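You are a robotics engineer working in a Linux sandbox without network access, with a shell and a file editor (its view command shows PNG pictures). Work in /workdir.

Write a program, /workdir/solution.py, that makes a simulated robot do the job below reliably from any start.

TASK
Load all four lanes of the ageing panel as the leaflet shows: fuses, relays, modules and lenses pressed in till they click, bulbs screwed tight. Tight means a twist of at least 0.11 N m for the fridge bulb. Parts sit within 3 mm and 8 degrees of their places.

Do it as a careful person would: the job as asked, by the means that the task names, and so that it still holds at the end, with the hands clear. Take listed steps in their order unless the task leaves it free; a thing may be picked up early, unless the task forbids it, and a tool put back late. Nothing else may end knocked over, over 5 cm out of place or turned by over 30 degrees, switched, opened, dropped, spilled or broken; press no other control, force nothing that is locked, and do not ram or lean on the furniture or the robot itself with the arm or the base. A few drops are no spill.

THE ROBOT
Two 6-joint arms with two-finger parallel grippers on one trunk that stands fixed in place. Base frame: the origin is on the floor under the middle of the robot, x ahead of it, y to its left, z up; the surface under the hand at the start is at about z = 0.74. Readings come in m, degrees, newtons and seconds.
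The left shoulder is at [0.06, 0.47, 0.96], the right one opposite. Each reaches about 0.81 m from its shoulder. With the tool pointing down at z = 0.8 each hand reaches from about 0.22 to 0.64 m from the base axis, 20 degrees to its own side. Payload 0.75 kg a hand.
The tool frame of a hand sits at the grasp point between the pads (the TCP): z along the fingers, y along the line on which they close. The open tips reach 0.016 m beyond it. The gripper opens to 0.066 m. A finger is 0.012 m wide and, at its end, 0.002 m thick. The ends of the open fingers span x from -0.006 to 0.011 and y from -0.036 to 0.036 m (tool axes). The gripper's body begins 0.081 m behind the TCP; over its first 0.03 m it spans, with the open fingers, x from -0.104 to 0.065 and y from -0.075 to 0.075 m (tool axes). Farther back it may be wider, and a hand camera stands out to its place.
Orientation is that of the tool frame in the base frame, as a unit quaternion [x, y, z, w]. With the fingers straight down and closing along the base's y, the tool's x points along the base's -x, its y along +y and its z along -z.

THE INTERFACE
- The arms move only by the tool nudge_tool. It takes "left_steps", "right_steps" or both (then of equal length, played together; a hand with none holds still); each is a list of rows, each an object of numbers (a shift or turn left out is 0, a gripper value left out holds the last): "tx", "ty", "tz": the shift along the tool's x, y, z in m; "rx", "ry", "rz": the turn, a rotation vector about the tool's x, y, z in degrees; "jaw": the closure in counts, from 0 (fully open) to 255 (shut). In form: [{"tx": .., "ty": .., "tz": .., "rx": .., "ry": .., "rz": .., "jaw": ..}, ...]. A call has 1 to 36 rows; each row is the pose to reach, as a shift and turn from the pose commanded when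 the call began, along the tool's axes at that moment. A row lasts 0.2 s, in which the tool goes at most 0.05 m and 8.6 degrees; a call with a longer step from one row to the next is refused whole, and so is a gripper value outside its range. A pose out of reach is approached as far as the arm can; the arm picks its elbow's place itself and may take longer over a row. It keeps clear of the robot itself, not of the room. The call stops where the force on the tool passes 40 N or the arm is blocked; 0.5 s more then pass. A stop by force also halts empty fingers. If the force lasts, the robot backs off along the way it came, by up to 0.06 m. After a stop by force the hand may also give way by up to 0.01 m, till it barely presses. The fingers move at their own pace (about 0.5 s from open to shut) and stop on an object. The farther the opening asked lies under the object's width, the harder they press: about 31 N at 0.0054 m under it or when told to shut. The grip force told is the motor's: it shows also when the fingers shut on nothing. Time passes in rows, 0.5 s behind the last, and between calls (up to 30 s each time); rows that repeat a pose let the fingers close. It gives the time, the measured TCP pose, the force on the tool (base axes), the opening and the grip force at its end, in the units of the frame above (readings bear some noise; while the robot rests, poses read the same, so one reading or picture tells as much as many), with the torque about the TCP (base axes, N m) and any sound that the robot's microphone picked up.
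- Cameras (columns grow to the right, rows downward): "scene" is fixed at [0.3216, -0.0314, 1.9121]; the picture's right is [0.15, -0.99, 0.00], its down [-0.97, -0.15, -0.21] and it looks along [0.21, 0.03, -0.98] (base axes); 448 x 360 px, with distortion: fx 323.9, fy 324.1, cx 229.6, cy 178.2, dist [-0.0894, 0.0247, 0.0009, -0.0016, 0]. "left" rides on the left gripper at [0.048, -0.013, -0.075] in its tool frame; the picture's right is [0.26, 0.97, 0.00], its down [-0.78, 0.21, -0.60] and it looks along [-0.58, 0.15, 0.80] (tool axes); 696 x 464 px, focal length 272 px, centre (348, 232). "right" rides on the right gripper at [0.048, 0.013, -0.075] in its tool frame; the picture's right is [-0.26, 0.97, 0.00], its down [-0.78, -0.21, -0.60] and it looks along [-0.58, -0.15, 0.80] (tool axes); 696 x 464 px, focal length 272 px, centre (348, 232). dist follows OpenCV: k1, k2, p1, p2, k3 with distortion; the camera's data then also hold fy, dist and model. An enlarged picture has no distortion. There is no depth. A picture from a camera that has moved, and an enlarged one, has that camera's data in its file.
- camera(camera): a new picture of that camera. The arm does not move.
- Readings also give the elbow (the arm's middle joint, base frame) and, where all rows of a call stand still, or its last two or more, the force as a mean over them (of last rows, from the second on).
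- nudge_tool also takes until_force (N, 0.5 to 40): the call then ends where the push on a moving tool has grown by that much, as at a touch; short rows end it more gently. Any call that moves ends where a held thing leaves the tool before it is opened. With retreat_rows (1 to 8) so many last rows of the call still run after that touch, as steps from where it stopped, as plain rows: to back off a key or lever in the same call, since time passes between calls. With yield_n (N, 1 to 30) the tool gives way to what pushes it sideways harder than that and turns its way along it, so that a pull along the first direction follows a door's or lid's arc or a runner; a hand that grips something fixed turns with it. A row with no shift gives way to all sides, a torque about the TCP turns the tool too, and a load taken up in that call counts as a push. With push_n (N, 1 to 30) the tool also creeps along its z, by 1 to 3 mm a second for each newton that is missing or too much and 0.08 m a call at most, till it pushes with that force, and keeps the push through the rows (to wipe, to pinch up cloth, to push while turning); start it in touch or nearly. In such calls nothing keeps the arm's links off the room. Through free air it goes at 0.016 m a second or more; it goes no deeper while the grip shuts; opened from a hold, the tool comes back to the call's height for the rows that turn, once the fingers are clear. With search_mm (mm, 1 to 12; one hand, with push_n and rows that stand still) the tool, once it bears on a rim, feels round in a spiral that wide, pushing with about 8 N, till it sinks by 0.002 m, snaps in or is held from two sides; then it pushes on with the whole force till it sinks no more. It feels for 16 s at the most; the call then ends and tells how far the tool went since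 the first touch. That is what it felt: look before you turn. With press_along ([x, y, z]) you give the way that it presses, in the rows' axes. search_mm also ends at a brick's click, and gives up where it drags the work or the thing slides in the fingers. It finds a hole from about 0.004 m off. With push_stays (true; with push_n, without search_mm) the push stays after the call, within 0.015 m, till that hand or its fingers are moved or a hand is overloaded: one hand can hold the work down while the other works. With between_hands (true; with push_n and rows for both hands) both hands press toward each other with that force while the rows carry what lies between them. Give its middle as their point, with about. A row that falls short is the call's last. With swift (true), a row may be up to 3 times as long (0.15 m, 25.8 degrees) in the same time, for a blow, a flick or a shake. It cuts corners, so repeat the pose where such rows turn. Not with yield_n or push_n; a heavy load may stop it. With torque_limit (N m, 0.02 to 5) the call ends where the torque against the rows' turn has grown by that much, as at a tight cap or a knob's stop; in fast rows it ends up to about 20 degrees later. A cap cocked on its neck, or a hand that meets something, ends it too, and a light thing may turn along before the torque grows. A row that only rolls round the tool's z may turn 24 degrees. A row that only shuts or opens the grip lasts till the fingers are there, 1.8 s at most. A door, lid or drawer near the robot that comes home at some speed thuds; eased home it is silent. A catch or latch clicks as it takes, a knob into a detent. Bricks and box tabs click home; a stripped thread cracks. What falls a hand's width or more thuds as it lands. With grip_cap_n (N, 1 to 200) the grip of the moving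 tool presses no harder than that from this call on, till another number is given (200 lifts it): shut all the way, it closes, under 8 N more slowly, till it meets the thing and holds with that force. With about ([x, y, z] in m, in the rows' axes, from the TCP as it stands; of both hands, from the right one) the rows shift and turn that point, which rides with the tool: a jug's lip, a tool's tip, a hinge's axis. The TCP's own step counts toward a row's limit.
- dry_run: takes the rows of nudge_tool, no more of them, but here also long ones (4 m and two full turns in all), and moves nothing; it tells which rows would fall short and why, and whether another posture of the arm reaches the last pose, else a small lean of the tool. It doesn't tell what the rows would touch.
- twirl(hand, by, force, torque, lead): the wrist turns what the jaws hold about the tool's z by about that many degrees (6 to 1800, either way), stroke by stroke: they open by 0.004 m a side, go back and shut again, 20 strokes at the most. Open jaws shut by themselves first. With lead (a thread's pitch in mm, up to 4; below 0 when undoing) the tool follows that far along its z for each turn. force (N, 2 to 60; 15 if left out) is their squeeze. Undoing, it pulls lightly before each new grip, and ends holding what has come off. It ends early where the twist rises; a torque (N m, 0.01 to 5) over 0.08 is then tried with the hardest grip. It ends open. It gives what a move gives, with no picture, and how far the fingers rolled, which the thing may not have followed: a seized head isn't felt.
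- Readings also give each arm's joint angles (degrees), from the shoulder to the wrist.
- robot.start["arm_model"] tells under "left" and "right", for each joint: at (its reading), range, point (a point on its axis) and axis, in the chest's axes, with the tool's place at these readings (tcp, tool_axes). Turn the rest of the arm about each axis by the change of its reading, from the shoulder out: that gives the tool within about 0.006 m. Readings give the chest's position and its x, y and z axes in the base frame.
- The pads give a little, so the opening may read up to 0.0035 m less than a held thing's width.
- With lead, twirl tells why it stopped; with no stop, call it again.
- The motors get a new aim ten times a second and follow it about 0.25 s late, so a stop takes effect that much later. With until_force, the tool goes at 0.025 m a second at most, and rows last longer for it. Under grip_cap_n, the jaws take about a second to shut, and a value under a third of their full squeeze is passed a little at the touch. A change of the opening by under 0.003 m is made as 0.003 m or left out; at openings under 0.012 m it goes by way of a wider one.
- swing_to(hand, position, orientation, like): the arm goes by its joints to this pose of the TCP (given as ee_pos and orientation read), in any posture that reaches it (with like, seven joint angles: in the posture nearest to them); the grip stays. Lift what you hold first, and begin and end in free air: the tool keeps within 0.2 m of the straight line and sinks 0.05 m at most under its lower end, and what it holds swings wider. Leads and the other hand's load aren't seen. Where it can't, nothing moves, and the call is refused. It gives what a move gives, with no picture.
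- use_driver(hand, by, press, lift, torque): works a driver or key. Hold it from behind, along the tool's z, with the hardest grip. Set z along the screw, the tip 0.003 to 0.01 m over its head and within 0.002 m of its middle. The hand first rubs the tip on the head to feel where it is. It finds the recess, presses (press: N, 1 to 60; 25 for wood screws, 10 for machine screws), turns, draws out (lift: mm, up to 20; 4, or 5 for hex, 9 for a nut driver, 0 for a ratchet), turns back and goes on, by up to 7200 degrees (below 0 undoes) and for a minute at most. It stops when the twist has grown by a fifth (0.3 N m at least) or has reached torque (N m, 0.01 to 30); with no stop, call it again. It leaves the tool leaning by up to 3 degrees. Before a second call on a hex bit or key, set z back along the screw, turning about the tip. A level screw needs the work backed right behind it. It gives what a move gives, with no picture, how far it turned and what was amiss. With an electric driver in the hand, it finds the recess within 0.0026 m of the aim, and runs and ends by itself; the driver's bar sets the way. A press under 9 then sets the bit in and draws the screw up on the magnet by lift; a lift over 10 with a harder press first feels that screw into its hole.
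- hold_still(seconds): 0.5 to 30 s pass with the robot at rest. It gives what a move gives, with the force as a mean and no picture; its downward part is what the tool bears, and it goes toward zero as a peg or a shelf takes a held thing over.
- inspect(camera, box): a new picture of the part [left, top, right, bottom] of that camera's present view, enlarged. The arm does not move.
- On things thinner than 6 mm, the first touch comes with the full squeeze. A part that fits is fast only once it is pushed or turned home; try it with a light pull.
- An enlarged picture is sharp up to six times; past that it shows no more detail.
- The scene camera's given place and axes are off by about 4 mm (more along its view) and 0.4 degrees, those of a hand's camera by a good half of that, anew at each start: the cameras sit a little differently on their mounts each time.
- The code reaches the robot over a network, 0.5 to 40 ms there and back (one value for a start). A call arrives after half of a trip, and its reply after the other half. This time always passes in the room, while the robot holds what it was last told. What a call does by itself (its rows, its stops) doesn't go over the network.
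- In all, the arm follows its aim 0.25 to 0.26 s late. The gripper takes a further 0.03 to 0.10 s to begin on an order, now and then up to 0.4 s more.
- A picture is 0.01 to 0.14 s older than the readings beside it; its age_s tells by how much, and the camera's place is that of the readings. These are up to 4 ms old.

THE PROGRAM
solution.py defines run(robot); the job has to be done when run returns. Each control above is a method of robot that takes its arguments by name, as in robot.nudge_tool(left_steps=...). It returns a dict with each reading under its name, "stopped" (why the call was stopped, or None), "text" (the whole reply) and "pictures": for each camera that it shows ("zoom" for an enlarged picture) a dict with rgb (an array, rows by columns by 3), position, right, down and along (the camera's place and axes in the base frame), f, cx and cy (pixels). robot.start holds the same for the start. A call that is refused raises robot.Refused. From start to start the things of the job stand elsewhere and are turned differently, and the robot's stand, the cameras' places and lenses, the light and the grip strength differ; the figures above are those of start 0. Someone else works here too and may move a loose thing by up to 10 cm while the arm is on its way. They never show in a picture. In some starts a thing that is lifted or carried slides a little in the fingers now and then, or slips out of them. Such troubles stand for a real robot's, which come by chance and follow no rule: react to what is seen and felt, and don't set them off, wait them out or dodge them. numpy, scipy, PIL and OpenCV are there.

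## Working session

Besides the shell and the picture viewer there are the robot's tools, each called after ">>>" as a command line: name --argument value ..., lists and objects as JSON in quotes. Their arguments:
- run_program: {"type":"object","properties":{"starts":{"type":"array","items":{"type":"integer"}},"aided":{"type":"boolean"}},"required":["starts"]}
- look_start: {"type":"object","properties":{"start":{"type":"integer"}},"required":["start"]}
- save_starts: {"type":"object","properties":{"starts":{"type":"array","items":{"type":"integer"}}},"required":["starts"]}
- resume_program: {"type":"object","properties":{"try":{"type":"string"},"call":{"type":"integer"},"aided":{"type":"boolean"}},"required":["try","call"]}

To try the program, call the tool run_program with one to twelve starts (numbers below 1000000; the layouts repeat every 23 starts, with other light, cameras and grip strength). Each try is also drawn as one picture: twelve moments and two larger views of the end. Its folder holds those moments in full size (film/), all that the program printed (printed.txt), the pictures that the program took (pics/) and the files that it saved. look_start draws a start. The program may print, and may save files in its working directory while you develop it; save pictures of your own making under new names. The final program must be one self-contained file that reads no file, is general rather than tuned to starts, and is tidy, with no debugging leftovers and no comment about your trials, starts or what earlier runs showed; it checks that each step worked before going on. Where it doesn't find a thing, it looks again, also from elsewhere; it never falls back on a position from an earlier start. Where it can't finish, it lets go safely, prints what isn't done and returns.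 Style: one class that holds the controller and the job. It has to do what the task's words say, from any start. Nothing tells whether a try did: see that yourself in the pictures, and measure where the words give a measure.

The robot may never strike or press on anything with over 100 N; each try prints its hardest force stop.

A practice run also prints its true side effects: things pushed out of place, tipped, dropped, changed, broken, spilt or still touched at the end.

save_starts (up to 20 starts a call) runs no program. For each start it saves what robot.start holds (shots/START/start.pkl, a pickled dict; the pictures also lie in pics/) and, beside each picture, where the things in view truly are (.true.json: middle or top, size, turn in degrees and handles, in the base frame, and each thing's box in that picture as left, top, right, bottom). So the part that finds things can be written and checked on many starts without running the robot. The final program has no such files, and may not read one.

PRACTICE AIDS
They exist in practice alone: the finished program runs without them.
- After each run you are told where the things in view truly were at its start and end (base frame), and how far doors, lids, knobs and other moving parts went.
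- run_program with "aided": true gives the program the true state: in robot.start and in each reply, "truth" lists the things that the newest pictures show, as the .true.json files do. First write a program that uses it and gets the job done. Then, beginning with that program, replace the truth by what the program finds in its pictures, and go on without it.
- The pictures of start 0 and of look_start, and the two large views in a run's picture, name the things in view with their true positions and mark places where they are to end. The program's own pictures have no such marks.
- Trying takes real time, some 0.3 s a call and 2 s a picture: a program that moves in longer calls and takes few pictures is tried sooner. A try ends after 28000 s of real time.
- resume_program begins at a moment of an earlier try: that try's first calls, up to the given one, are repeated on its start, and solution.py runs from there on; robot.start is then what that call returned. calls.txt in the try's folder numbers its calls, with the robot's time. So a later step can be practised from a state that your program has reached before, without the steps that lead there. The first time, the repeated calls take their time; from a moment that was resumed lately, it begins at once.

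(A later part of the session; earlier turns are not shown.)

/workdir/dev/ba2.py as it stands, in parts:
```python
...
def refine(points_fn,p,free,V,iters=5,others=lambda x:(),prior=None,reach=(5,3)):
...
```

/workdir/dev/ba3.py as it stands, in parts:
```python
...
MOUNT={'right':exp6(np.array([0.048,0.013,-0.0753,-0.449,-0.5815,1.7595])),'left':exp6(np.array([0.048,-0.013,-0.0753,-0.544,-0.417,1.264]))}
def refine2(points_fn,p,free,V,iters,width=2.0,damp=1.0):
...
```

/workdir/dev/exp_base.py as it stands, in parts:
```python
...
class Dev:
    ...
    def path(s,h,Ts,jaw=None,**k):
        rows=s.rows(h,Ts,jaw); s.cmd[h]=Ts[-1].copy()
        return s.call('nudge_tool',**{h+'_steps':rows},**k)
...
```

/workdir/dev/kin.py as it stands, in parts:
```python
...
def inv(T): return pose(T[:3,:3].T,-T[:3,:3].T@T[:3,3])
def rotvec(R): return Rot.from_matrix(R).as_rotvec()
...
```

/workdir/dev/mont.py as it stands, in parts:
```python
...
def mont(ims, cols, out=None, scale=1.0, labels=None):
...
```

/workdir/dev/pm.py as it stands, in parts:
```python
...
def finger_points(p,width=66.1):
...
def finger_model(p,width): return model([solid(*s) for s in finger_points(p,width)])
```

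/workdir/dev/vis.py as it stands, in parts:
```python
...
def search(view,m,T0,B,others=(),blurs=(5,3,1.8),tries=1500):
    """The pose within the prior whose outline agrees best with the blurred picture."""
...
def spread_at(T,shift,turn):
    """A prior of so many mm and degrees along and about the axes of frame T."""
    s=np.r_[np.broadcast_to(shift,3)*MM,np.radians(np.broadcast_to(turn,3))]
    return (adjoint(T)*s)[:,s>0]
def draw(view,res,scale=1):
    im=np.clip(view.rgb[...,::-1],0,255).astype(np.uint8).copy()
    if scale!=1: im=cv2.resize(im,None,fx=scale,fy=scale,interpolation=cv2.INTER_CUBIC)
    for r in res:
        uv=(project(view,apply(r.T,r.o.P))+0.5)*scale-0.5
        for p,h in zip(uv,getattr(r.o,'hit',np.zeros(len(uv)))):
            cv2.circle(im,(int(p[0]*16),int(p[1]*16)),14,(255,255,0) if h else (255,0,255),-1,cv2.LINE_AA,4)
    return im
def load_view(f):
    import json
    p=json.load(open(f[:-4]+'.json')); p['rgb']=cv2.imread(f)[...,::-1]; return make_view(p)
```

```bash
cd /workdir; cat > dev/ba4.py <<'E'
import sys; sys.path.insert(0,'dev')
from ba3 import *
p=dict(x0=-0.7,x1=9,zt=16,zu=15,t0=1.0,x2=-22,x3=19,t1=17,zm=-40,lean=7.5,x4=29.5,gap=0,tw=1.3,ax=0,az=0,yo=0)
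V=[]; M=finger_model(p,66.1)
for i in range(40):
    for c in MOUNT:
        f=f'shots/{i}/pics/000_{c}.png'; v=load_view(f); T0=inv(MOUNT[c]); B=spread_at(np.eye(4),1.5,0.15)
        V.append(Record(f=f,v=None,T0=T0,B=B,z=search(v,M,T0,B,blurs=(3,1.8),tries=500),c=c,arg=(66.1,)))
for w in (4,3,2,1): p=refine2(finger_points,p,[k for k in p if k not in('x1','zt','gap','yo','ax','az')],V,3,w)
for c in MOUNT:
    E=np.array([np.r_[inv(x.T)[:3,3]-MOUNT[c][:3,3],rotvec(inv(x.T)[:3,:3]@MOUNT[c][:3,:3].T)] for x in V if x.c==c])*[1e3,1e3,1e3,57.3,57.3,57.3]
    print(c,E.mean(0),E.std(0))
pickle.dump(p,open('dev/fp.pkl','wb')); ims=[]
for f,w in (('058',66.1),('060',49),('062',33.1),('065',15.9)):
    v=load_view(f'runs/007_start0/pics/{f}_left.png'); M=finger_model(p,w); r=fit(v,M,V[1].T,spread_at(np.eye(4),1,0)); print(w,r.z,r.share); v.rgb=v.rgb*1.5; ims.append(draw(v,[r]))
mont(ims,2,'v/a.png',0.8)
V=pickle.load(open('dev/views2.pkl','rb')); q=dict(PP)
def oth(x):
    if not hasattr(x,'fing'): x.fing=[(finger_model(dict(p),66.1),inv(MOUNT[x.cam]))]
    return x.fing
q=refine(panel_points,q,[k for k in q if k not in ()],V[::2],6,others=oth); q=refine(panel_points,q,list(q),V,2,others=oth)
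pickle.dump(V,open('dev/views3.pkl','wb')); pickle.dump(q,open('dev/pp.pkl','wb'))
E
python3 dev/ba4.py
```

```text
0.634 3.49 zm {'x0': 0.05, 'x1': 9.0, 'zt': 16.0, 'zu': 8.6, 't0': 3.29, 'x2': -22.32, 'x3': 23.04, 't1': 14.1, 'zm': -38.73, 'lean': 7.15, 'x4': 30.79, 'gap': 0.0, 'tw': 1.73, 'ax': 0.0, 'az': 0.0, 'yo': 0.0}
0.634 0.71 t1 {'x0': 0.23, 'x1': 9.0, 'zt': 16.0, 'zu': 9.02, 't0': 2.87, 'x2': -21.97, 'x3': 23.78, 't1': 11.84, 'zm': -38.16, 'lean': 7.13, 'x4': 30.93, 'gap': 0.0, 'tw': 1.92, 'ax': 0.0, 'az': 0.0, 'yo': 0.0}
0.637 0.52 t1 {'x0': 0.31, 'x1': 9.0, 'zt': 16.0, 'zu': 9.47, 't0': 2.09, 'x2': -20.95, 'x3': 23.98, 't1': 10.37, 'zm': -39.49, 'lean': 6.76, 'x4': 30.86, 'gap': 0.0, 'tw': 2.25, 'ax': 0.0, 'az': 0.0, 'yo': 0.0}
0.643 0.71 t0 {'x0': 0.2, 'x1': 9.0, 'zt': 16.0, 'zu': 10.08, 't0': 0.64, 'x2': -20.13, 'x3': 23.86, 't1': 9.49, 'zm': -40.32, 'lean': 6.42, 'x4': 30.83, 'gap': 0.0, 'tw': 2.55, 'ax': 0.0, 'az': 0.0, 'yo': 0.0}
right [ 1.762  -0.9827 -4.0435 -0.2199 -0.0857  0.1483] [1.7012 1.5297 2.5956 0.1214 0.1746 0.2375]
left [ 1.2202  1.3669 -2.4535  0.2835 -0.1646 -0.0359] [1.5589 1.7174 2.6092 0.0947 0.1348 0.113 ]
66.1 [ 0.0149 -0.0824 -0.2813] 0.6128364389233955
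49 [ 0.0321 -0.1341 -0.84  ] 0.6171548117154811
33.1 [ 0.0793 -0.0284 -1.4108] 0.5130434782608696
15.9 [ 0.5822 -0.2705  0.4381] 0.36016096579476864
0 0.796 0.85 th
1 0.809 0.22 th
2 0.806 0.3 tb
3 0.804 0.32 mc
4 0.801 0.54 mc
5 0.804 0.14 mc
{'bx': 103.17, 'by': 149.86, 'tx': 106.97, 'ty': 154.8, 'tz': -2.61, 'tb': 3.78, 'th': -26.61, 'lampx': 77.06, 'px': 13.86, 'py': 21.96, 'pz': 1.95, 'sr': 13.56, 'sz': 21.09, 'hr': 7.09, 'relx': 28.79, 'rx': 14.55, 'ry': 17.57, 'rw': 3.34, 'rz': 8.92, 'rt': 2.4, 'rc': 2.36, 'fx': -13.16, 'cy0': 14.47, 'cy1': 23.55, 'cx': 10.4, 'cw': 2.92, 'cz': 13.73, 'cb': 3.77, 'ct': 1.64, 'cc': 2.84, 'ey0': 26.39, 'ey1': 29.12, 'ex': 5.72, 'ez': 8.46, 'mx': -65.13, 'mX': 24.72, 'mY': 15.72, 'mw': 2.3, 'mz': 5.15, 'mt': 1.67, 'mc': 2.26, 'ty0': -31.08, 'ty1': -27.94, 'tx0': -68.99, 'tx1': 80.73}
0 0.806 0.07 mc
1 0.806 0.16 mc
{'bx': 103.14, 'by': 149.85, 'tx': 106.89, 'ty': 154.75, 'tz': -2.64, 'tb': 3.75, 'th': -26.61, 'lampx': 77.04, 'px': 13.86, 'py': 21.97, 'pz': 1.98, 'sr': 13.54, 'sz': 21.08, 'hr': 7.12, 'relx': 28.82, 'rx': 14.54, 'ry': 17.56, 'rw': 3.33, 'rz': 8.9, 'rt': 2.41, 'rc': 2.47, 'fx': -13.12, 'cy0': 14.46, 'cy1': 23.55, 'cx': 10.39, 'cw': 2.92, 'cz': 13.76, 'cb': 3.78, 'ct': 1.63, 'cc': 2.8, 'ey0': 26.42, 'ey1': 29.11, 'ex': 5.73, 'ez': 8.46, 'mx': -65.09, 'mX': 24.71, 'mY': 15.72, 'mw': 2.29, 'mz': 5.2, 'mt': 1.62, 'mc': 2.03, 'ty0': -31.08, 'ty1': -27.92, 'tx0': -68.96, 'tx1': 80.75}
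```

View /workdir/v/a.png

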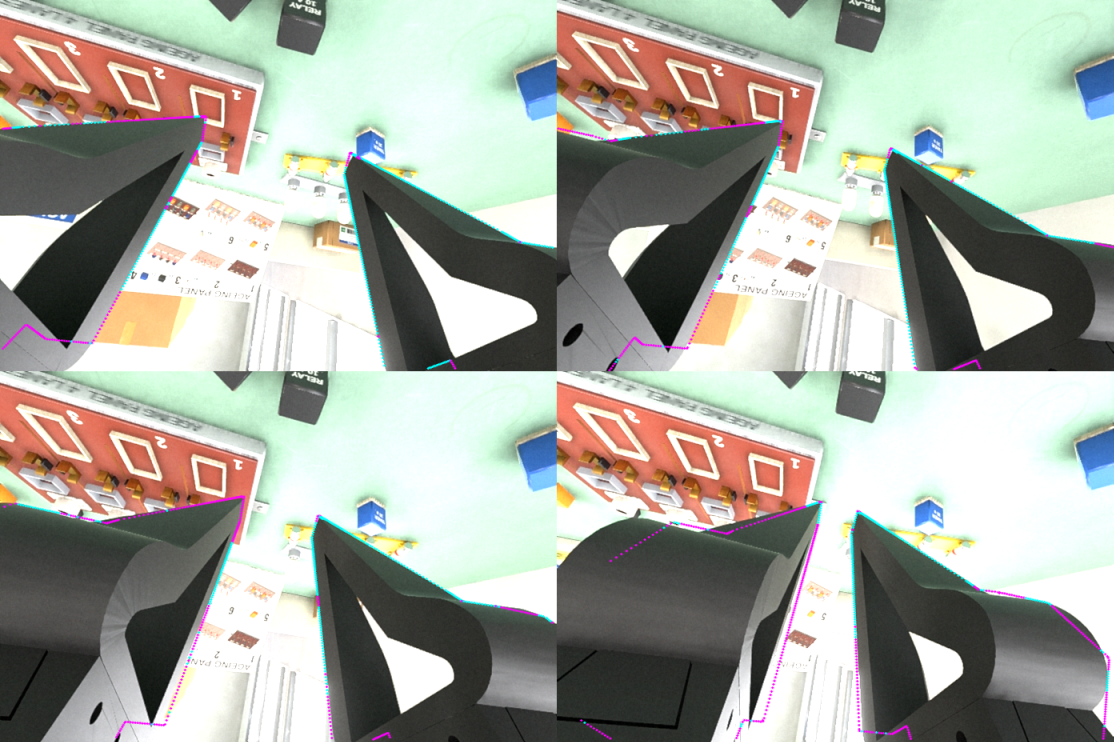

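```bash
cd /workdir; cat > dev/ba4.py <<'E'
import sys; sys.path.insert(0,'dev')
from ba3 import *
p={'x0': 10.32, 'x1': 17.91, 'zt': -1.73, 'zu': -2.56, 't0': 0.73, 'x2': -9.77, 'x3': 26.68, 't1': 13.31, 'zm': -45.9, 'lean': 7.52, 'x4': 34.05, 'gap': -9.95, 'tw': 1.32, 'ax': 0, 'az': 0, 'yo': 0}
for P,a,b in finger_points(p,66.1)[:2]:
    print((((P-[48.4,0,-73.3])*1.28+[48,-33.05,-75.3])).round(1).tolist())
E
python3 dev/ba4.py
```

```text
[[-0.7, -0.1, 15.2], [-0.7, 0.8, 15.2], [9.0, 0.4, 16.3], [9.0, 1.3, 16.3], [-20.8, 5.5, -40.2], [-20.8, 22.5, -40.2], [20.4, 8.2, -40.2], [20.4, 25.3, -40.2], [-26.5, 7.1, -55.7], [-26.5, 24.1, -55.7], [23.6, 10.4, -55.7], [23.6, 27.4, -55.7]]
[[-14.0, 7.9, -55.7], [-14.0, 24.9, -55.7], [-14.0, 9.8, -71.1], [-14.0, 26.9, -71.1], [20.2, 8.1, -39.1], [20.2, 25.1, -39.1], [29.6, 10.0, -49.3], [29.6, 27.0, -49.3], [29.6, 11.4, -60.8], [29.6, 28.4, -60.8], [14.2, 11.7, -71.1], [14.2, 28.7, -71.1]]
```

```bash
cd /workdir; ls; ls dev runs; wc -l dev/*.py; cat dev/kin.py dev/exp_base.py
```

```text
dev
pics
runs
shots
solution.py
start0
v
dev:
ba.py
ba2.py
ba3.py
ba4.py
e1.py
e2.py
e3.py
exp_base.py
fp.pkl
kin.py
mont.py
pm.py
pp.pkl
t1.py
t2.py
t3.py
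t4.py
t5.py
t6.py
t7.py
views.pkl
views2.pkl
views3.pkl
vis.py

runs:
002_start1
004_start0
005_start1
005_start10
005_start11
005_start12
005_start2
005_start3
005_start4
005_start5
005_start6
005_start7
005_start8
005_start9
006_start0
007_start0
008_start0
008_start10
008_start5
   23 dev/ba.py
   29 dev/ba2.py
   40 dev/ba3.py
    5 dev/ba4.py
   14 dev/e1.py
   30 dev/e2.py
   36 dev/e3.py
   36 dev/exp_base.py
   40 dev/kin.py
   16 dev/mont.py
   41 dev/pm.py
   13 dev/t1.py
   25 dev/t2.py
   10 dev/t3.py
   11 dev/t4.py
   10 dev/t5.py
   12 dev/t6.py
   11 dev/t7.py
  147 dev/vis.py
  549 total
import numpy as np, cv2, pickle, time
from scipy.spatial.transform import Rotation as Rot
np.set_printoptions(precision=4,suppress=True,linewidth=200)
SIDE={'left':-1.0,'right':1.0}
UP=np.hypot(0.3,0.05955); BEND=np.arctan2(0.05955,0.3); FORE=0.3; HAND=0.1997
LO=np.radians([-175,-104,2,-175,-105,-175]); HI=np.radians([175,70,178,175,126,175])
def rx(a): c,s=np.cos(a),np.sin(a); return np.array([[1,0,0],[0,c,-s],[0,s,c]])
def ry(a): c,s=np.cos(a),np.sin(a); return np.array([[c,0,s],[0,1,0],[-s,0,c]])
def rz(a): c,s=np.cos(a),np.sin(a); return np.array([[c,-s,0],[s,c,0],[0,0,1]])
def pose(R=None,p=(0,0,0)):
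    T=np.eye(4); T[:3,3]=p
    if R is not None: T[:3,:3]=R
    return T
def inv(T): return pose(T[:3,:3].T,-T[:3,:3].T@T[:3,3])
def rotvec(R): return Rot.from_matrix(R).as_rotvec()
def rotm(v): return Rot.from_rotvec(v).as_matrix()
def shoulder(h): return np.array([0.06,-0.47*SIDE[h],0.96])
def fk(h,q,jac=False):
    s=SIDE[h]; S=shoulder(h); R1=rz(s*q[0])
    E=S+R1@ry(q[1]+BEND)@[0,0,UP]; R3=R1@ry(q[1]+q[2]); W=E+R3[:,2]*FORE
    R4=R3@rz(s*q[3]); R=R4@ry(q[4])@rz(s*q[5]); p=W+R[:,2]*HAND
    T=pose(R,p)
    if not jac: return T
    ax=[np.array([0,0,s]),R1[:,1],R1[:,1],s*R3[:,2],R4[:,1],s*R[:,2]]; pt=[S,S,E,W,W,W]
    return T,np.array([np.r_[np.cross(a,p-o),a] for a,o in zip(ax,pt)]).T
def ik(h,T,flip=False):
    s=SIDE[h]; d=T[:3,3]-T[:3,2]*HAND-shoulder(h); L=np.linalg.norm(d)
    az=np.arctan2(d[1],d[0]); el=np.arctan2(np.hypot(d[0],d[1]),d[2])
    c=(L*L-UP*UP-FORE*FORE)/(2*UP*FORE)
    if abs(c)>1: return None
    b=np.arccos(c); a=el-np.arctan2(FORE*np.sin(b),UP+FORE*np.cos(b))
    M=(rz(az)@ry(a+b)).T@T[:3,:3]
    q5=np.arccos(np.clip(M[2,2],-1,1)); q4=np.arctan2(M[1,2],M[0,2]); q6=np.arctan2(M[2,1],-M[2,0])
    if flip: q5=-q5; q4-=np.pi*np.sign(q4); q6-=np.pi*np.sign(q6)
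    return np.array([s*az,a-BEND,b+BEND,s*q4,q5,s*q6])
def read_pose(r,h): return pose(Rot.from_quat(r[h+'_orientation']).as_matrix(),r[h+'_ee_pos'])
def read_q(r,h): return np.radians(np.array(r[h+'_joint angles'])[[0,1,3,4,5,6]])
DOWN=np.diag([-1.,1,-1])
def tool(p,yaw=0,lean=0):
    return pose(rz(np.radians(yaw))@ry(-np.radians(lean))@DOWN,p)
LOG=[]
class Dev:
    def __init__(s,robot):
        s.robot=robot; s.r=robot.start; s.cmd={h:read_pose(s.r,h) for h in SIDE}
    def call(s,name,**k):
        r=getattr(s.robot,name)(**k)
        if 'left_ee_pos' in r: s.r=r
        LOG.append((name,k,{a:b for a,b in r.items() if a!='pictures'},{h:s.cmd[h].copy() for h in SIDE},{c:{a:b for a,b in p.items() if a!='rgb'} for c,p in r.get('pictures',{}).items()}))
        return r
    def swing(s,h,T):
        s.cmd[h]=T.copy()
        q=np.degrees(ik(h,T))
        return s.call('swing_to',hand=h,position=list(T[:3,3]),orientation=list(Rot.from_matrix(T[:3,:3]).as_quat()),like=[q[0],q[1],0,*q[2:]])
    def rows(s,h,Ts,jaw=None):
        out=[]
        for T in Ts:
            D=inv(s.cmd[h])@T; v=np.degrees(rotvec(D[:3,:3]))
            row=dict(zip(('tx','ty','tz','rx','ry','rz'),map(float,np.r_[D[:3,3],v])))
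            if jaw is not None: row['jaw']=jaw
            out.append(row)
        return out
    def path(s,h,Ts,jaw=None,**k):
        rows=s.rows(h,Ts,jaw); s.cmd[h]=Ts[-1].copy()
        return s.call('nudge_tool',**{h+'_steps':rows},**k)
    def move(s,h,T,step=0.02,ang=6,hold=1,**k):
        A=s.cmd[h]; v=rotvec(T[:3,:3]@A[:3,:3].T); d=T[:3,3]-A[:3,3]
        n=int(max(1,np.ceil(np.linalg.norm(d)/step),np.ceil(np.degrees(np.linalg.norm(v))/ang)))
        Ts=[pose(rotm(v*i/n)@A[:3,:3],A[:3,3]+d*i/n) for i in range(1,n+1)]+[T]*hold
        while Ts:
            r=s.path(h,Ts[:36],**k); Ts=Ts[36:]
        return r
    def show(s,h,tag=''):
        T=read_pose(s.r,h); C=s.cmd[h]
        dq=np.degrees(ik(h,T)-ik(h,C)) if ik(h,T) is not None and ik(h,C) is not None else None
        print(tag,'t',s.r['time'],'dp',np.round((T[:3,3]-C[:3,3])*1e3,1),'dq',None if dq is None else np.round(dq,2),'F',s.r[h+'_force'],s.r[h+'_moment'],s.r['stopped'])
def save(): pickle.dump(LOG,open('log.pkl','wb'))
```

```bash
cd /workdir; cat dev/vis.py dev/pm.py
```

```text
import numpy as np, cv2
from types import SimpleNamespace as Record
from scipy.spatial import ConvexHull
from kin import *
MM=1e-3
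def skew(v): return np.array([[0,-v[2],v[1]],[v[2],0,-v[0]],[-v[1],v[0],0]])
def exp6(d): return pose(rotm(d[3:]),d[:3])
def log6(T): return np.r_[T[:3,3],rotvec(T[:3,:3])]
def adjoint(T):
    R=T[:3,:3]; return np.block([[R,skew(T[:3,3])@R],[np.zeros((3,3)),R]])
def apply(T,P): return np.asarray(P)@T[:3,:3].T+T[:3,3]

def solid(points,top,side=None):
    """A convex body from its corners in mm, with the colours of its top and its sides."""
    V=np.array(points,float)*MM; hull=ConvexHull(V)
    planes,face=np.unique(hull.equations.round(6)+0.0,axis=0,return_inverse=True)
    edges=[(*np.delete(tri,k),face[i],face[j]) for i,tri in enumerate(hull.simplices)
           for k,j in enumerate(hull.neighbors[i]) if i<j and face[i]!=face[j]]
    mid=(V.min(0)+V.max(0))/2; top=np.array(top,float)
    return Record(V=V,planes=planes,edges=np.array(edges),mid=mid,radius=np.linalg.norm(V-mid,axis=1).max(),
                  top=top,side=0.68*top if side is None else np.array(side,float))
def box(x,y,z): return np.array([(a,b,c) for a in x for b in y for c in z],float)
def span(h): return (-h,h)
def lathe(rings,n=24):
    a=np.arange(n)*2*np.pi/n
    return np.vstack([np.c_[r*np.cos(a),r*np.sin(a),np.full(n,z)] for r,z in rings])
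def model(solids):
    a,b,pa,pb,own=[],[],[],[],[]
    for i,s in enumerate(solids):
        e=s.edges; a.append(s.V[e[:,0]]); b.append(s.V[e[:,1]]); pa.append(s.planes[e[:,2]]); pb.append(s.planes[e[:,3]])
        own.append(np.c_[np.full(len(e),i),e[:,:2]])
    pa,pb=np.vstack(pa),np.vstack(pb)
    return Record(solids=solids,a=np.vstack(a),b=np.vstack(b),pa=pa,pb=pb,own=np.vstack(own),sharp=(pa[:,:3]*pb[:,:3]).sum(1)<0.8,
                  mid=np.array([s.mid for s in solids]),radius=np.array([s.radius for s in solids]))

TABLE=np.array([135.,180,150])
def cast(rays,scene,up):
    """Depth and colour along camera rays (z = 1) through [(model, pose in the camera)]."""
    depth=np.full(len(rays),np.inf); colour=np.tile(TABLE,(len(rays),1))
    unit=rays/np.linalg.norm(rays,axis=1)[:,None]
    for m,T in scene:
        R=T[:3,:3]; eye=-R.T@T[:3,3]; C=apply(T,m.mid); dist2=(C*C).sum(1)
        bound=np.where(dist2>m.radius**2,np.sqrt(np.abs(dist2-m.radius**2)),-np.inf)
        near=(C@unit.T)>bound[:,None]
        for i in np.flatnonzero(near.any(1)):
            s=m.solids[i]; k=np.flatnonzero(near[i]); N=s.planes[:,:3]@R.T
            slope=rays[k]@N.T; slope[np.abs(slope)<1e-12]=1e-12
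            t=-(s.planes[:,:3]@eye+s.planes[:,3])/slope
            enter=np.where(slope<0,t,-np.inf); face=enter.argmax(1); enter=enter.max(1)
            hit=(enter<np.where(slope>0,t,np.inf).min(1))&(enter>0)&(enter<depth[k])
            depth[k[hit]]=enter[hit]
            colour[k[hit]]=s.side+np.clip(N[face[hit]]@up,0,1)[:,None]*(s.top-s.side)
    return depth,colour
TONE=np.array([[.2,.2,.2],[.7,-.7,0],[.4,.4,-.8]])
def tone(rgb): return (np.log(rgb+12.0)@TONE.T).astype(np.float32)
def project(view,P): return P[...,:2]/np.maximum(P[...,2:],1e-3)*view.f+view.centre
def rays_of(view,uv): return np.c_[(uv-view.centre)/view.f,np.ones(len(uv))]
def make_view(p):
    rgb=np.asarray(p['rgb'],np.float32)
    T=pose(np.array([p['right'],p['down'],p['along']]).T,p['position']); T[:3,:3]=Rot.from_matrix(T[:3,:3]).as_matrix()
    return Record(rgb=rgb,f=p['f'],centre=np.array([p['cx'],p['cy']])-0.5,T=T,size=np.array(rgb.shape[1::-1]))
def lookup(image,uv):
    flat=uv.reshape(-1,uv.shape[-2],2).astype(np.float32)
    return cv2.remap(image,flat,None,cv2.INTER_LINEAR,borderMode=cv2.BORDER_REPLICATE).reshape(*uv.shape[:-1],-1)
def outline(view,m,T,others=(),spacing=6.0,gap=1.3,most=900):
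    """Points on the visible edges of a model, with the step of colour expected across each."""
    eye=np.r_[inv(T)[:3,3],1]; fa,fb=m.pa@eye>0,m.pb@eye>0
    e=np.flatnonzero((fa!=fb)|(fa&m.sharp)); A,B=apply(T,m.a[e]),apply(T,m.b[e])
    mid=np.maximum((A[:,2]+B[:,2])/2,0.05)
    length=np.where(np.minimum(A[:,2],B[:,2])>0.02,np.linalg.norm(project(view,A)-project(view,B),axis=1),np.linalg.norm(A-B,axis=1)/mid*view.f)
    ends=np.cumsum(np.minimum(length,3000)); at=np.arange(spacing/2,ends[-1],spacing); k=np.searchsorted(ends,at)
    t=1-(ends[k]-at)/np.minimum(length[k],3000)
    P=A[k]+t[:,None]*(B-A)[k]; uv=project(view,P)
    keep=np.flatnonzero((P[:,2]>0.02)&((uv>3)&(uv<view.size-4)).all(1))
    keep=keep[::1+len(keep)//(4*most)]
    k,t,P,uv=k[keep],t[keep],P[keep],uv[keep]
    along=project(view,P+1e-3*(B-A)[k])-uv; along/=np.linalg.norm(along,axis=1)[:,None]+1e-12
    normal=along[:,::-1]*[1,-1]; scene=[(m,T),*others]
    depth,colour=cast(rays_of(view,np.vstack([uv,uv+gap*normal,uv-gap*normal])),scene,view.T[2,:3])
    _,plus,minus=colour.reshape(3,-1,3); step=tone(plus)-tone(minus); size=np.linalg.norm(step,axis=1)
    keep=np.flatnonzero((depth[:len(P)]>P[:,2]-1.5e-4)&(size>0.13))
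    if len(keep)>most: keep=keep[np.linspace(0,len(keep)-1,most).astype(int)]
    return Record(P=apply(inv(T),P[keep]),uv=uv[keep],normal=normal[keep],step=step[keep]/size[keep,None],size=size[keep],
                  raw=(plus-minus)[keep],own=m.own[e[k[keep]]],t=t[keep])
def agreement(seen,o):
    """How well steps of colour in the picture agree with the expected ones, from 0 to 1."""
    along=np.maximum((seen*o.step).sum(-1),0); cos=along/(np.linalg.norm(seen,axis=-1)+1e-6)
    return cos*cos*along/(along+0.05+0.15*o.size)
def edge_marks(view,o,reach,count=4):
    """For each point of an outline the likeliest offsets of its edge along the normal, and their weights."""
    d=np.arange(-reach-2,reach+3.0); tangent=o.normal[:,::-1]*[1,-1]
    line=o.uv+d[:,None,None]*o.normal
    rgb=sum(lookup(view.rgb,line+k*tangent) for k in (-1.2,0,1.2))/3
    slope=rgb[2:]-rgb[:-2]; logs=tone(rgb); weight=agreement(logs[4:]-logs[:-4],o)
    g=np.linalg.norm(slope,axis=-1); lo,mid,hi=g[:-2],g[1:-1],g[2:]
    weight=weight*((mid>lo)&(mid>=hi))*np.clip(mid/(0.03*rgb[2:-2].mean(-1)+2)-1,0,1)
    at=d[2:-2,None]+0.5*(lo-hi)/np.minimum(lo-2*mid+hi,-1e-6)
    best=np.argsort(-weight,axis=0)[:count]
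    return np.take_along_axis(at,best,0).T,np.take_along_axis(weight,best,0).T
def edge_jacobian(view,o,T):
    P=apply(T,o.P); n=np.c_[o.normal,-(o.normal*P[:,:2]).sum(1)/P[:,2]]*view.f/P[:,2:]
    return np.c_[n,np.cross(P,n)]
def search(view,m,T0,B,others=(),blurs=(5,3,1.8),tries=1500):
    """The pose within the prior whose outline agrees best with the blurred picture."""
    rng=np.random.default_rng(0); n=B.shape[1]; mean=np.zeros(n); Z=rng.normal(size=(tries,n))*1.2; Z[0]=0
    for blur in blurs:
        T=exp6(B@mean)@T0; o=outline(view,m,T,others,spacing=4,gap=max(1.3,blur/2),most=260)
        if len(o.P)<10: break
        image=tone(cv2.GaussianBlur(view.rgb,(0,0),blur)); P=apply(T0,o.P).astype(np.float32)
        for _ in range(3):
            D=Z@B.T; uv=project(view,P@Rot.from_rotvec(D[:,3:]).as_matrix().transpose(0,2,1).astype(np.float32)+D[:,None,:3].astype(np.float32))
            score=agreement(lookup(image,uv+blur*o.normal)-lookup(image,uv-blur*o.normal),o).mean(1)-0.002*(Z*Z).sum(1)
            elite=Z[np.argsort(-score)[:24]]; mean=elite[0]
            pick=lambda: elite[rng.integers(24,size=400)]
            J=edge_jacobian(view,o,T)@B; spread=np.linalg.cholesky(np.linalg.inv(J.T@J/len(J)/(0.5*blur)**2+6*np.eye(n)))
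            Z=np.vstack([elite,elite[(24*rng.random(400)**2).astype(int)]+0.4*(pick()-pick())*rng.random((400,1))+rng.normal(size=(400,n))@spread.T/np.sqrt(n/2)])
    return mean
def fit(view,m,T0,B,others=(),z=None,reaches=(8,4,3)):
    """Lays a model on a picture. The pose is exp(B z) T0 in the camera's frame, with z of unit spread."""
    n=B.shape[1]; z=np.zeros(n) if z is None else z
    for reach in reaches:
        T=exp6(B@z)@T0; o=outline(view,m,T,others,spacing=3)
        if len(o.P)<12: return Record(T=T0,z=0*z,share=0.0,count=0,info=np.zeros((6,6)),o=o)
        at,weight=edge_marks(view,o,reach); J6=edge_jacobian(view,o,T); J=J6@B; dz=np.zeros(n); worth=min(1.0,60/len(J))
        for width in np.geomspace(reach/2,max(0.6,reach/6),8):
            r=at-(J@dz)[:,None]; w=weight*np.exp(-0.5*(r/width)**2); w/=w.sum(1,keepdims=True)+0.15
            W=w.sum(1); gain=worth/(0.6*width)**2
            dz=np.linalg.solve(gain*J.T@(J*W[:,None])+np.eye(n),gain*J.T@(w*at).sum(1)-z)
        z=z+dz
    r=at-(J@dz)[:,None]; hit=(weight*(np.abs(r)<1.2)).max(1)>0.25
    o.hit=hit; o.at=(w*at).sum(1)/(W+1e-9); o.W=W
    return Record(T=exp6(B@z)@T0,z=z,share=hit.mean(),count=int(hit.sum()),info=gain*J6.T@(J6*W[:,None]),o=o)
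def spread_at(T,shift,turn):
    """A prior of so many mm and degrees along and about the axes of frame T."""
    s=np.r_[np.broadcast_to(shift,3)*MM,np.radians(np.broadcast_to(turn,3))]
    return (adjoint(T)*s)[:,s>0]
def draw(view,res,scale=1):
    im=np.clip(view.rgb[...,::-1],0,255).astype(np.uint8).copy()
    if scale!=1: im=cv2.resize(im,None,fx=scale,fy=scale,interpolation=cv2.INTER_CUBIC)
    for r in res:
        uv=(project(view,apply(r.T,r.o.P))+0.5)*scale-0.5
        for p,h in zip(uv,getattr(r.o,'hit',np.zeros(len(uv)))):
            cv2.circle(im,(int(p[0]*16),int(p[1]*16)),14,(255,255,0) if h else (255,0,255),-1,cv2.LINE_AA,4)
    return im
def load_view(f):
    import json
    p=json.load(open(f[:-4]+'.json')); p['rgb']=cv2.imread(f)[...,::-1]; return make_view(p)
from vis import *
PP={'bx': 103.04, 'by': 149.71, 'tx': 108, 'ty': 155.03, 'tz': -3,'tb':2.5, 'th': -25, 'lampx': 77.0, 'px': 13.87, 'py': 21.98, 'pz': 1.97, 'sr': 13.55, 'sz': 21.06, 'hr': 7.12, 'relx': 28.8, 'rx': 14.53, 'ry': 17.57, 'rw': 3.1, 'rz': 8.9, 'rt': 1.8, 'rc': 2.43, 'fx': -13.1, 'cy0': 14.46, 'cy1': 23.55, 'cx': 10.39, 'cw': 2.9, 'cz': 13.78, 'cb': 3.79, 'ct': 1.63, 'cc': 2.84, 'ey0': 26.4, 'ey1': 29.12, 'ex': 5.72, 'ez': 8.47, 'mx': -65.1, 'mX': 24.71, 'mY': 15.71, 'mw': 2.26, 'mz': 5.25, 'mt': 1.63, 'mc': 1.63, 'ty0': -31.07, 'ty1': -27.92, 'tx0': -69.0, 'tx1': 80.7}
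def wall(out,thick,height,top,cham,half,axis,sign):
    prof=[(out,0),(out,height),(out-top,height),(out-thick,height-cham),(out-thick,0)]
    P=np.array([(sign*a,b,z) for a,z in prof for b in half])
    return P if axis==0 else P[:,[1,0,2]]
def panel_points(p):
    p=Record(**p); S=[]
    RED=(160,72,62); WH=(240,236,226); GR=(185,190,200); GOLD=(205,160,60); BR=(125,55,18)
    S.append((box(span(p.bx),span(p.by),(p.tz,0)),RED))
    S.append((np.vstack([box(span(p.tx),span(p.ty),(p.th,p.tz-p.tb)),box(span(p.tx-p.tb),span(p.ty-p.tb),(p.tz,))]),(200,200,205),(125,130,135)))
    for y in (105,35,-35,-105):
        S.append((box(span(p.px),span(p.py),(0,p.pz))+[p.lampx,y,0],WH))
        S.append((lathe([(p.sr,1),(p.sr,p.sz)])+[p.lampx,y,0],(252,250,246),(178,170,162)))
        S.append((lathe([(p.hr,p.sz-1),(p.hr,p.sz+0.02)])+[p.lampx,y,0],(85,62,22),(85,62,22)))
        S.append((box((p.tx0,p.tx1),(p.ty0,p.ty1),(-1,0.05))+[0,y,0],(200,115,60),(200,115,60)))
        for s in (1,-1):
            S.append((wall(p.rx,p.rw,p.rz,p.rt,p.rc,span(p.ry),0,s)+[p.relx,y,0],GR))
            S.append((wall(p.ry,p.rw,p.rz,p.rt,p.rc,span(p.rx-p.rw),1,s)+[p.relx,y,0],GR))
            S.append((wall(p.mX,p.mw,p.mz,p.mt,p.mc,span(p.mY),0,s)+[p.mx,y,0],(250,245,228),(195,180,155)))
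            S.append((wall(p.mY,p.mw,p.mz,p.mt,p.mc,span(p.mX-p.mw),1,s)+[p.mx,y,0],(250,245,228),(195,180,155)))
            S.append((box(span(p.ex),(s*p.ey0,s*p.ey1),(0,p.ez))+[p.fx,y,0],(68,68,72),(35,30,30)))
            S.append((box(span(p.cx-p.cw),(s*p.cy0,s*p.cy1),(0,p.cb))+[p.fx,y,0],GOLD,BR))
            for t in (1,-1):
                S.append((wall(p.cx,p.cw,p.cz,p.ct,p.cc,(s*p.cy0,s*p.cy1),0,t)+[p.fx,y,0],GOLD,BR))
    return S
def panel_model(p): return model([solid(*s) for s in panel_points(p)])


FP=dict(x0=-1,x1=9,zt=15,zu=15,t0=1.0,x2=-14,x3=24.5,t1=19,zm=-38,lean=0,x4=33,gap=0,tw=0,ax=0,az=0,yo=0)
def finger_points(p,width=66.1):
    p=Record(**p); S=[]
    far=lambda z:p.x0+(p.x2-p.x0)*(p.zu-z)/(p.zu+58); near=lambda z:p.x1+(p.x3-p.x1)*(p.zt-z)/(p.zt+45)
    for s in (1,-1):
        a=[(x,y,z) for x,z,t in ((p.x0,p.zu,p.t0),(p.x1,p.zt,p.t0),(far(p.zm),p.zm,p.t1),(near(p.zm),p.zm,p.t1),(far(-58),-58,p.t1),(near(-58),-58,p.t1)) for y in (0,t)]
        b=[(x,y,z) for x,z in ((0,-58),(0,-70),(near(-45),-45),(p.x4,-53),(p.x4,-62),(22,-70)) for y in (0,p.t1)]
        for P in (a,b):
            P=np.array(P); P[:,1]+=p.lean*(15-P[:,2])/60+p.tw*(P[:,0]-4)/20
            S.append(((P+[s*p.ax,width/2+p.gap,s*p.az])*[1,s,1]+[0,p.yo,0],(38,40,40),(38,40,40)))
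    return S
def finger_model(p,width): return model([solid(*s) for s in finger_points(p,width)])
```

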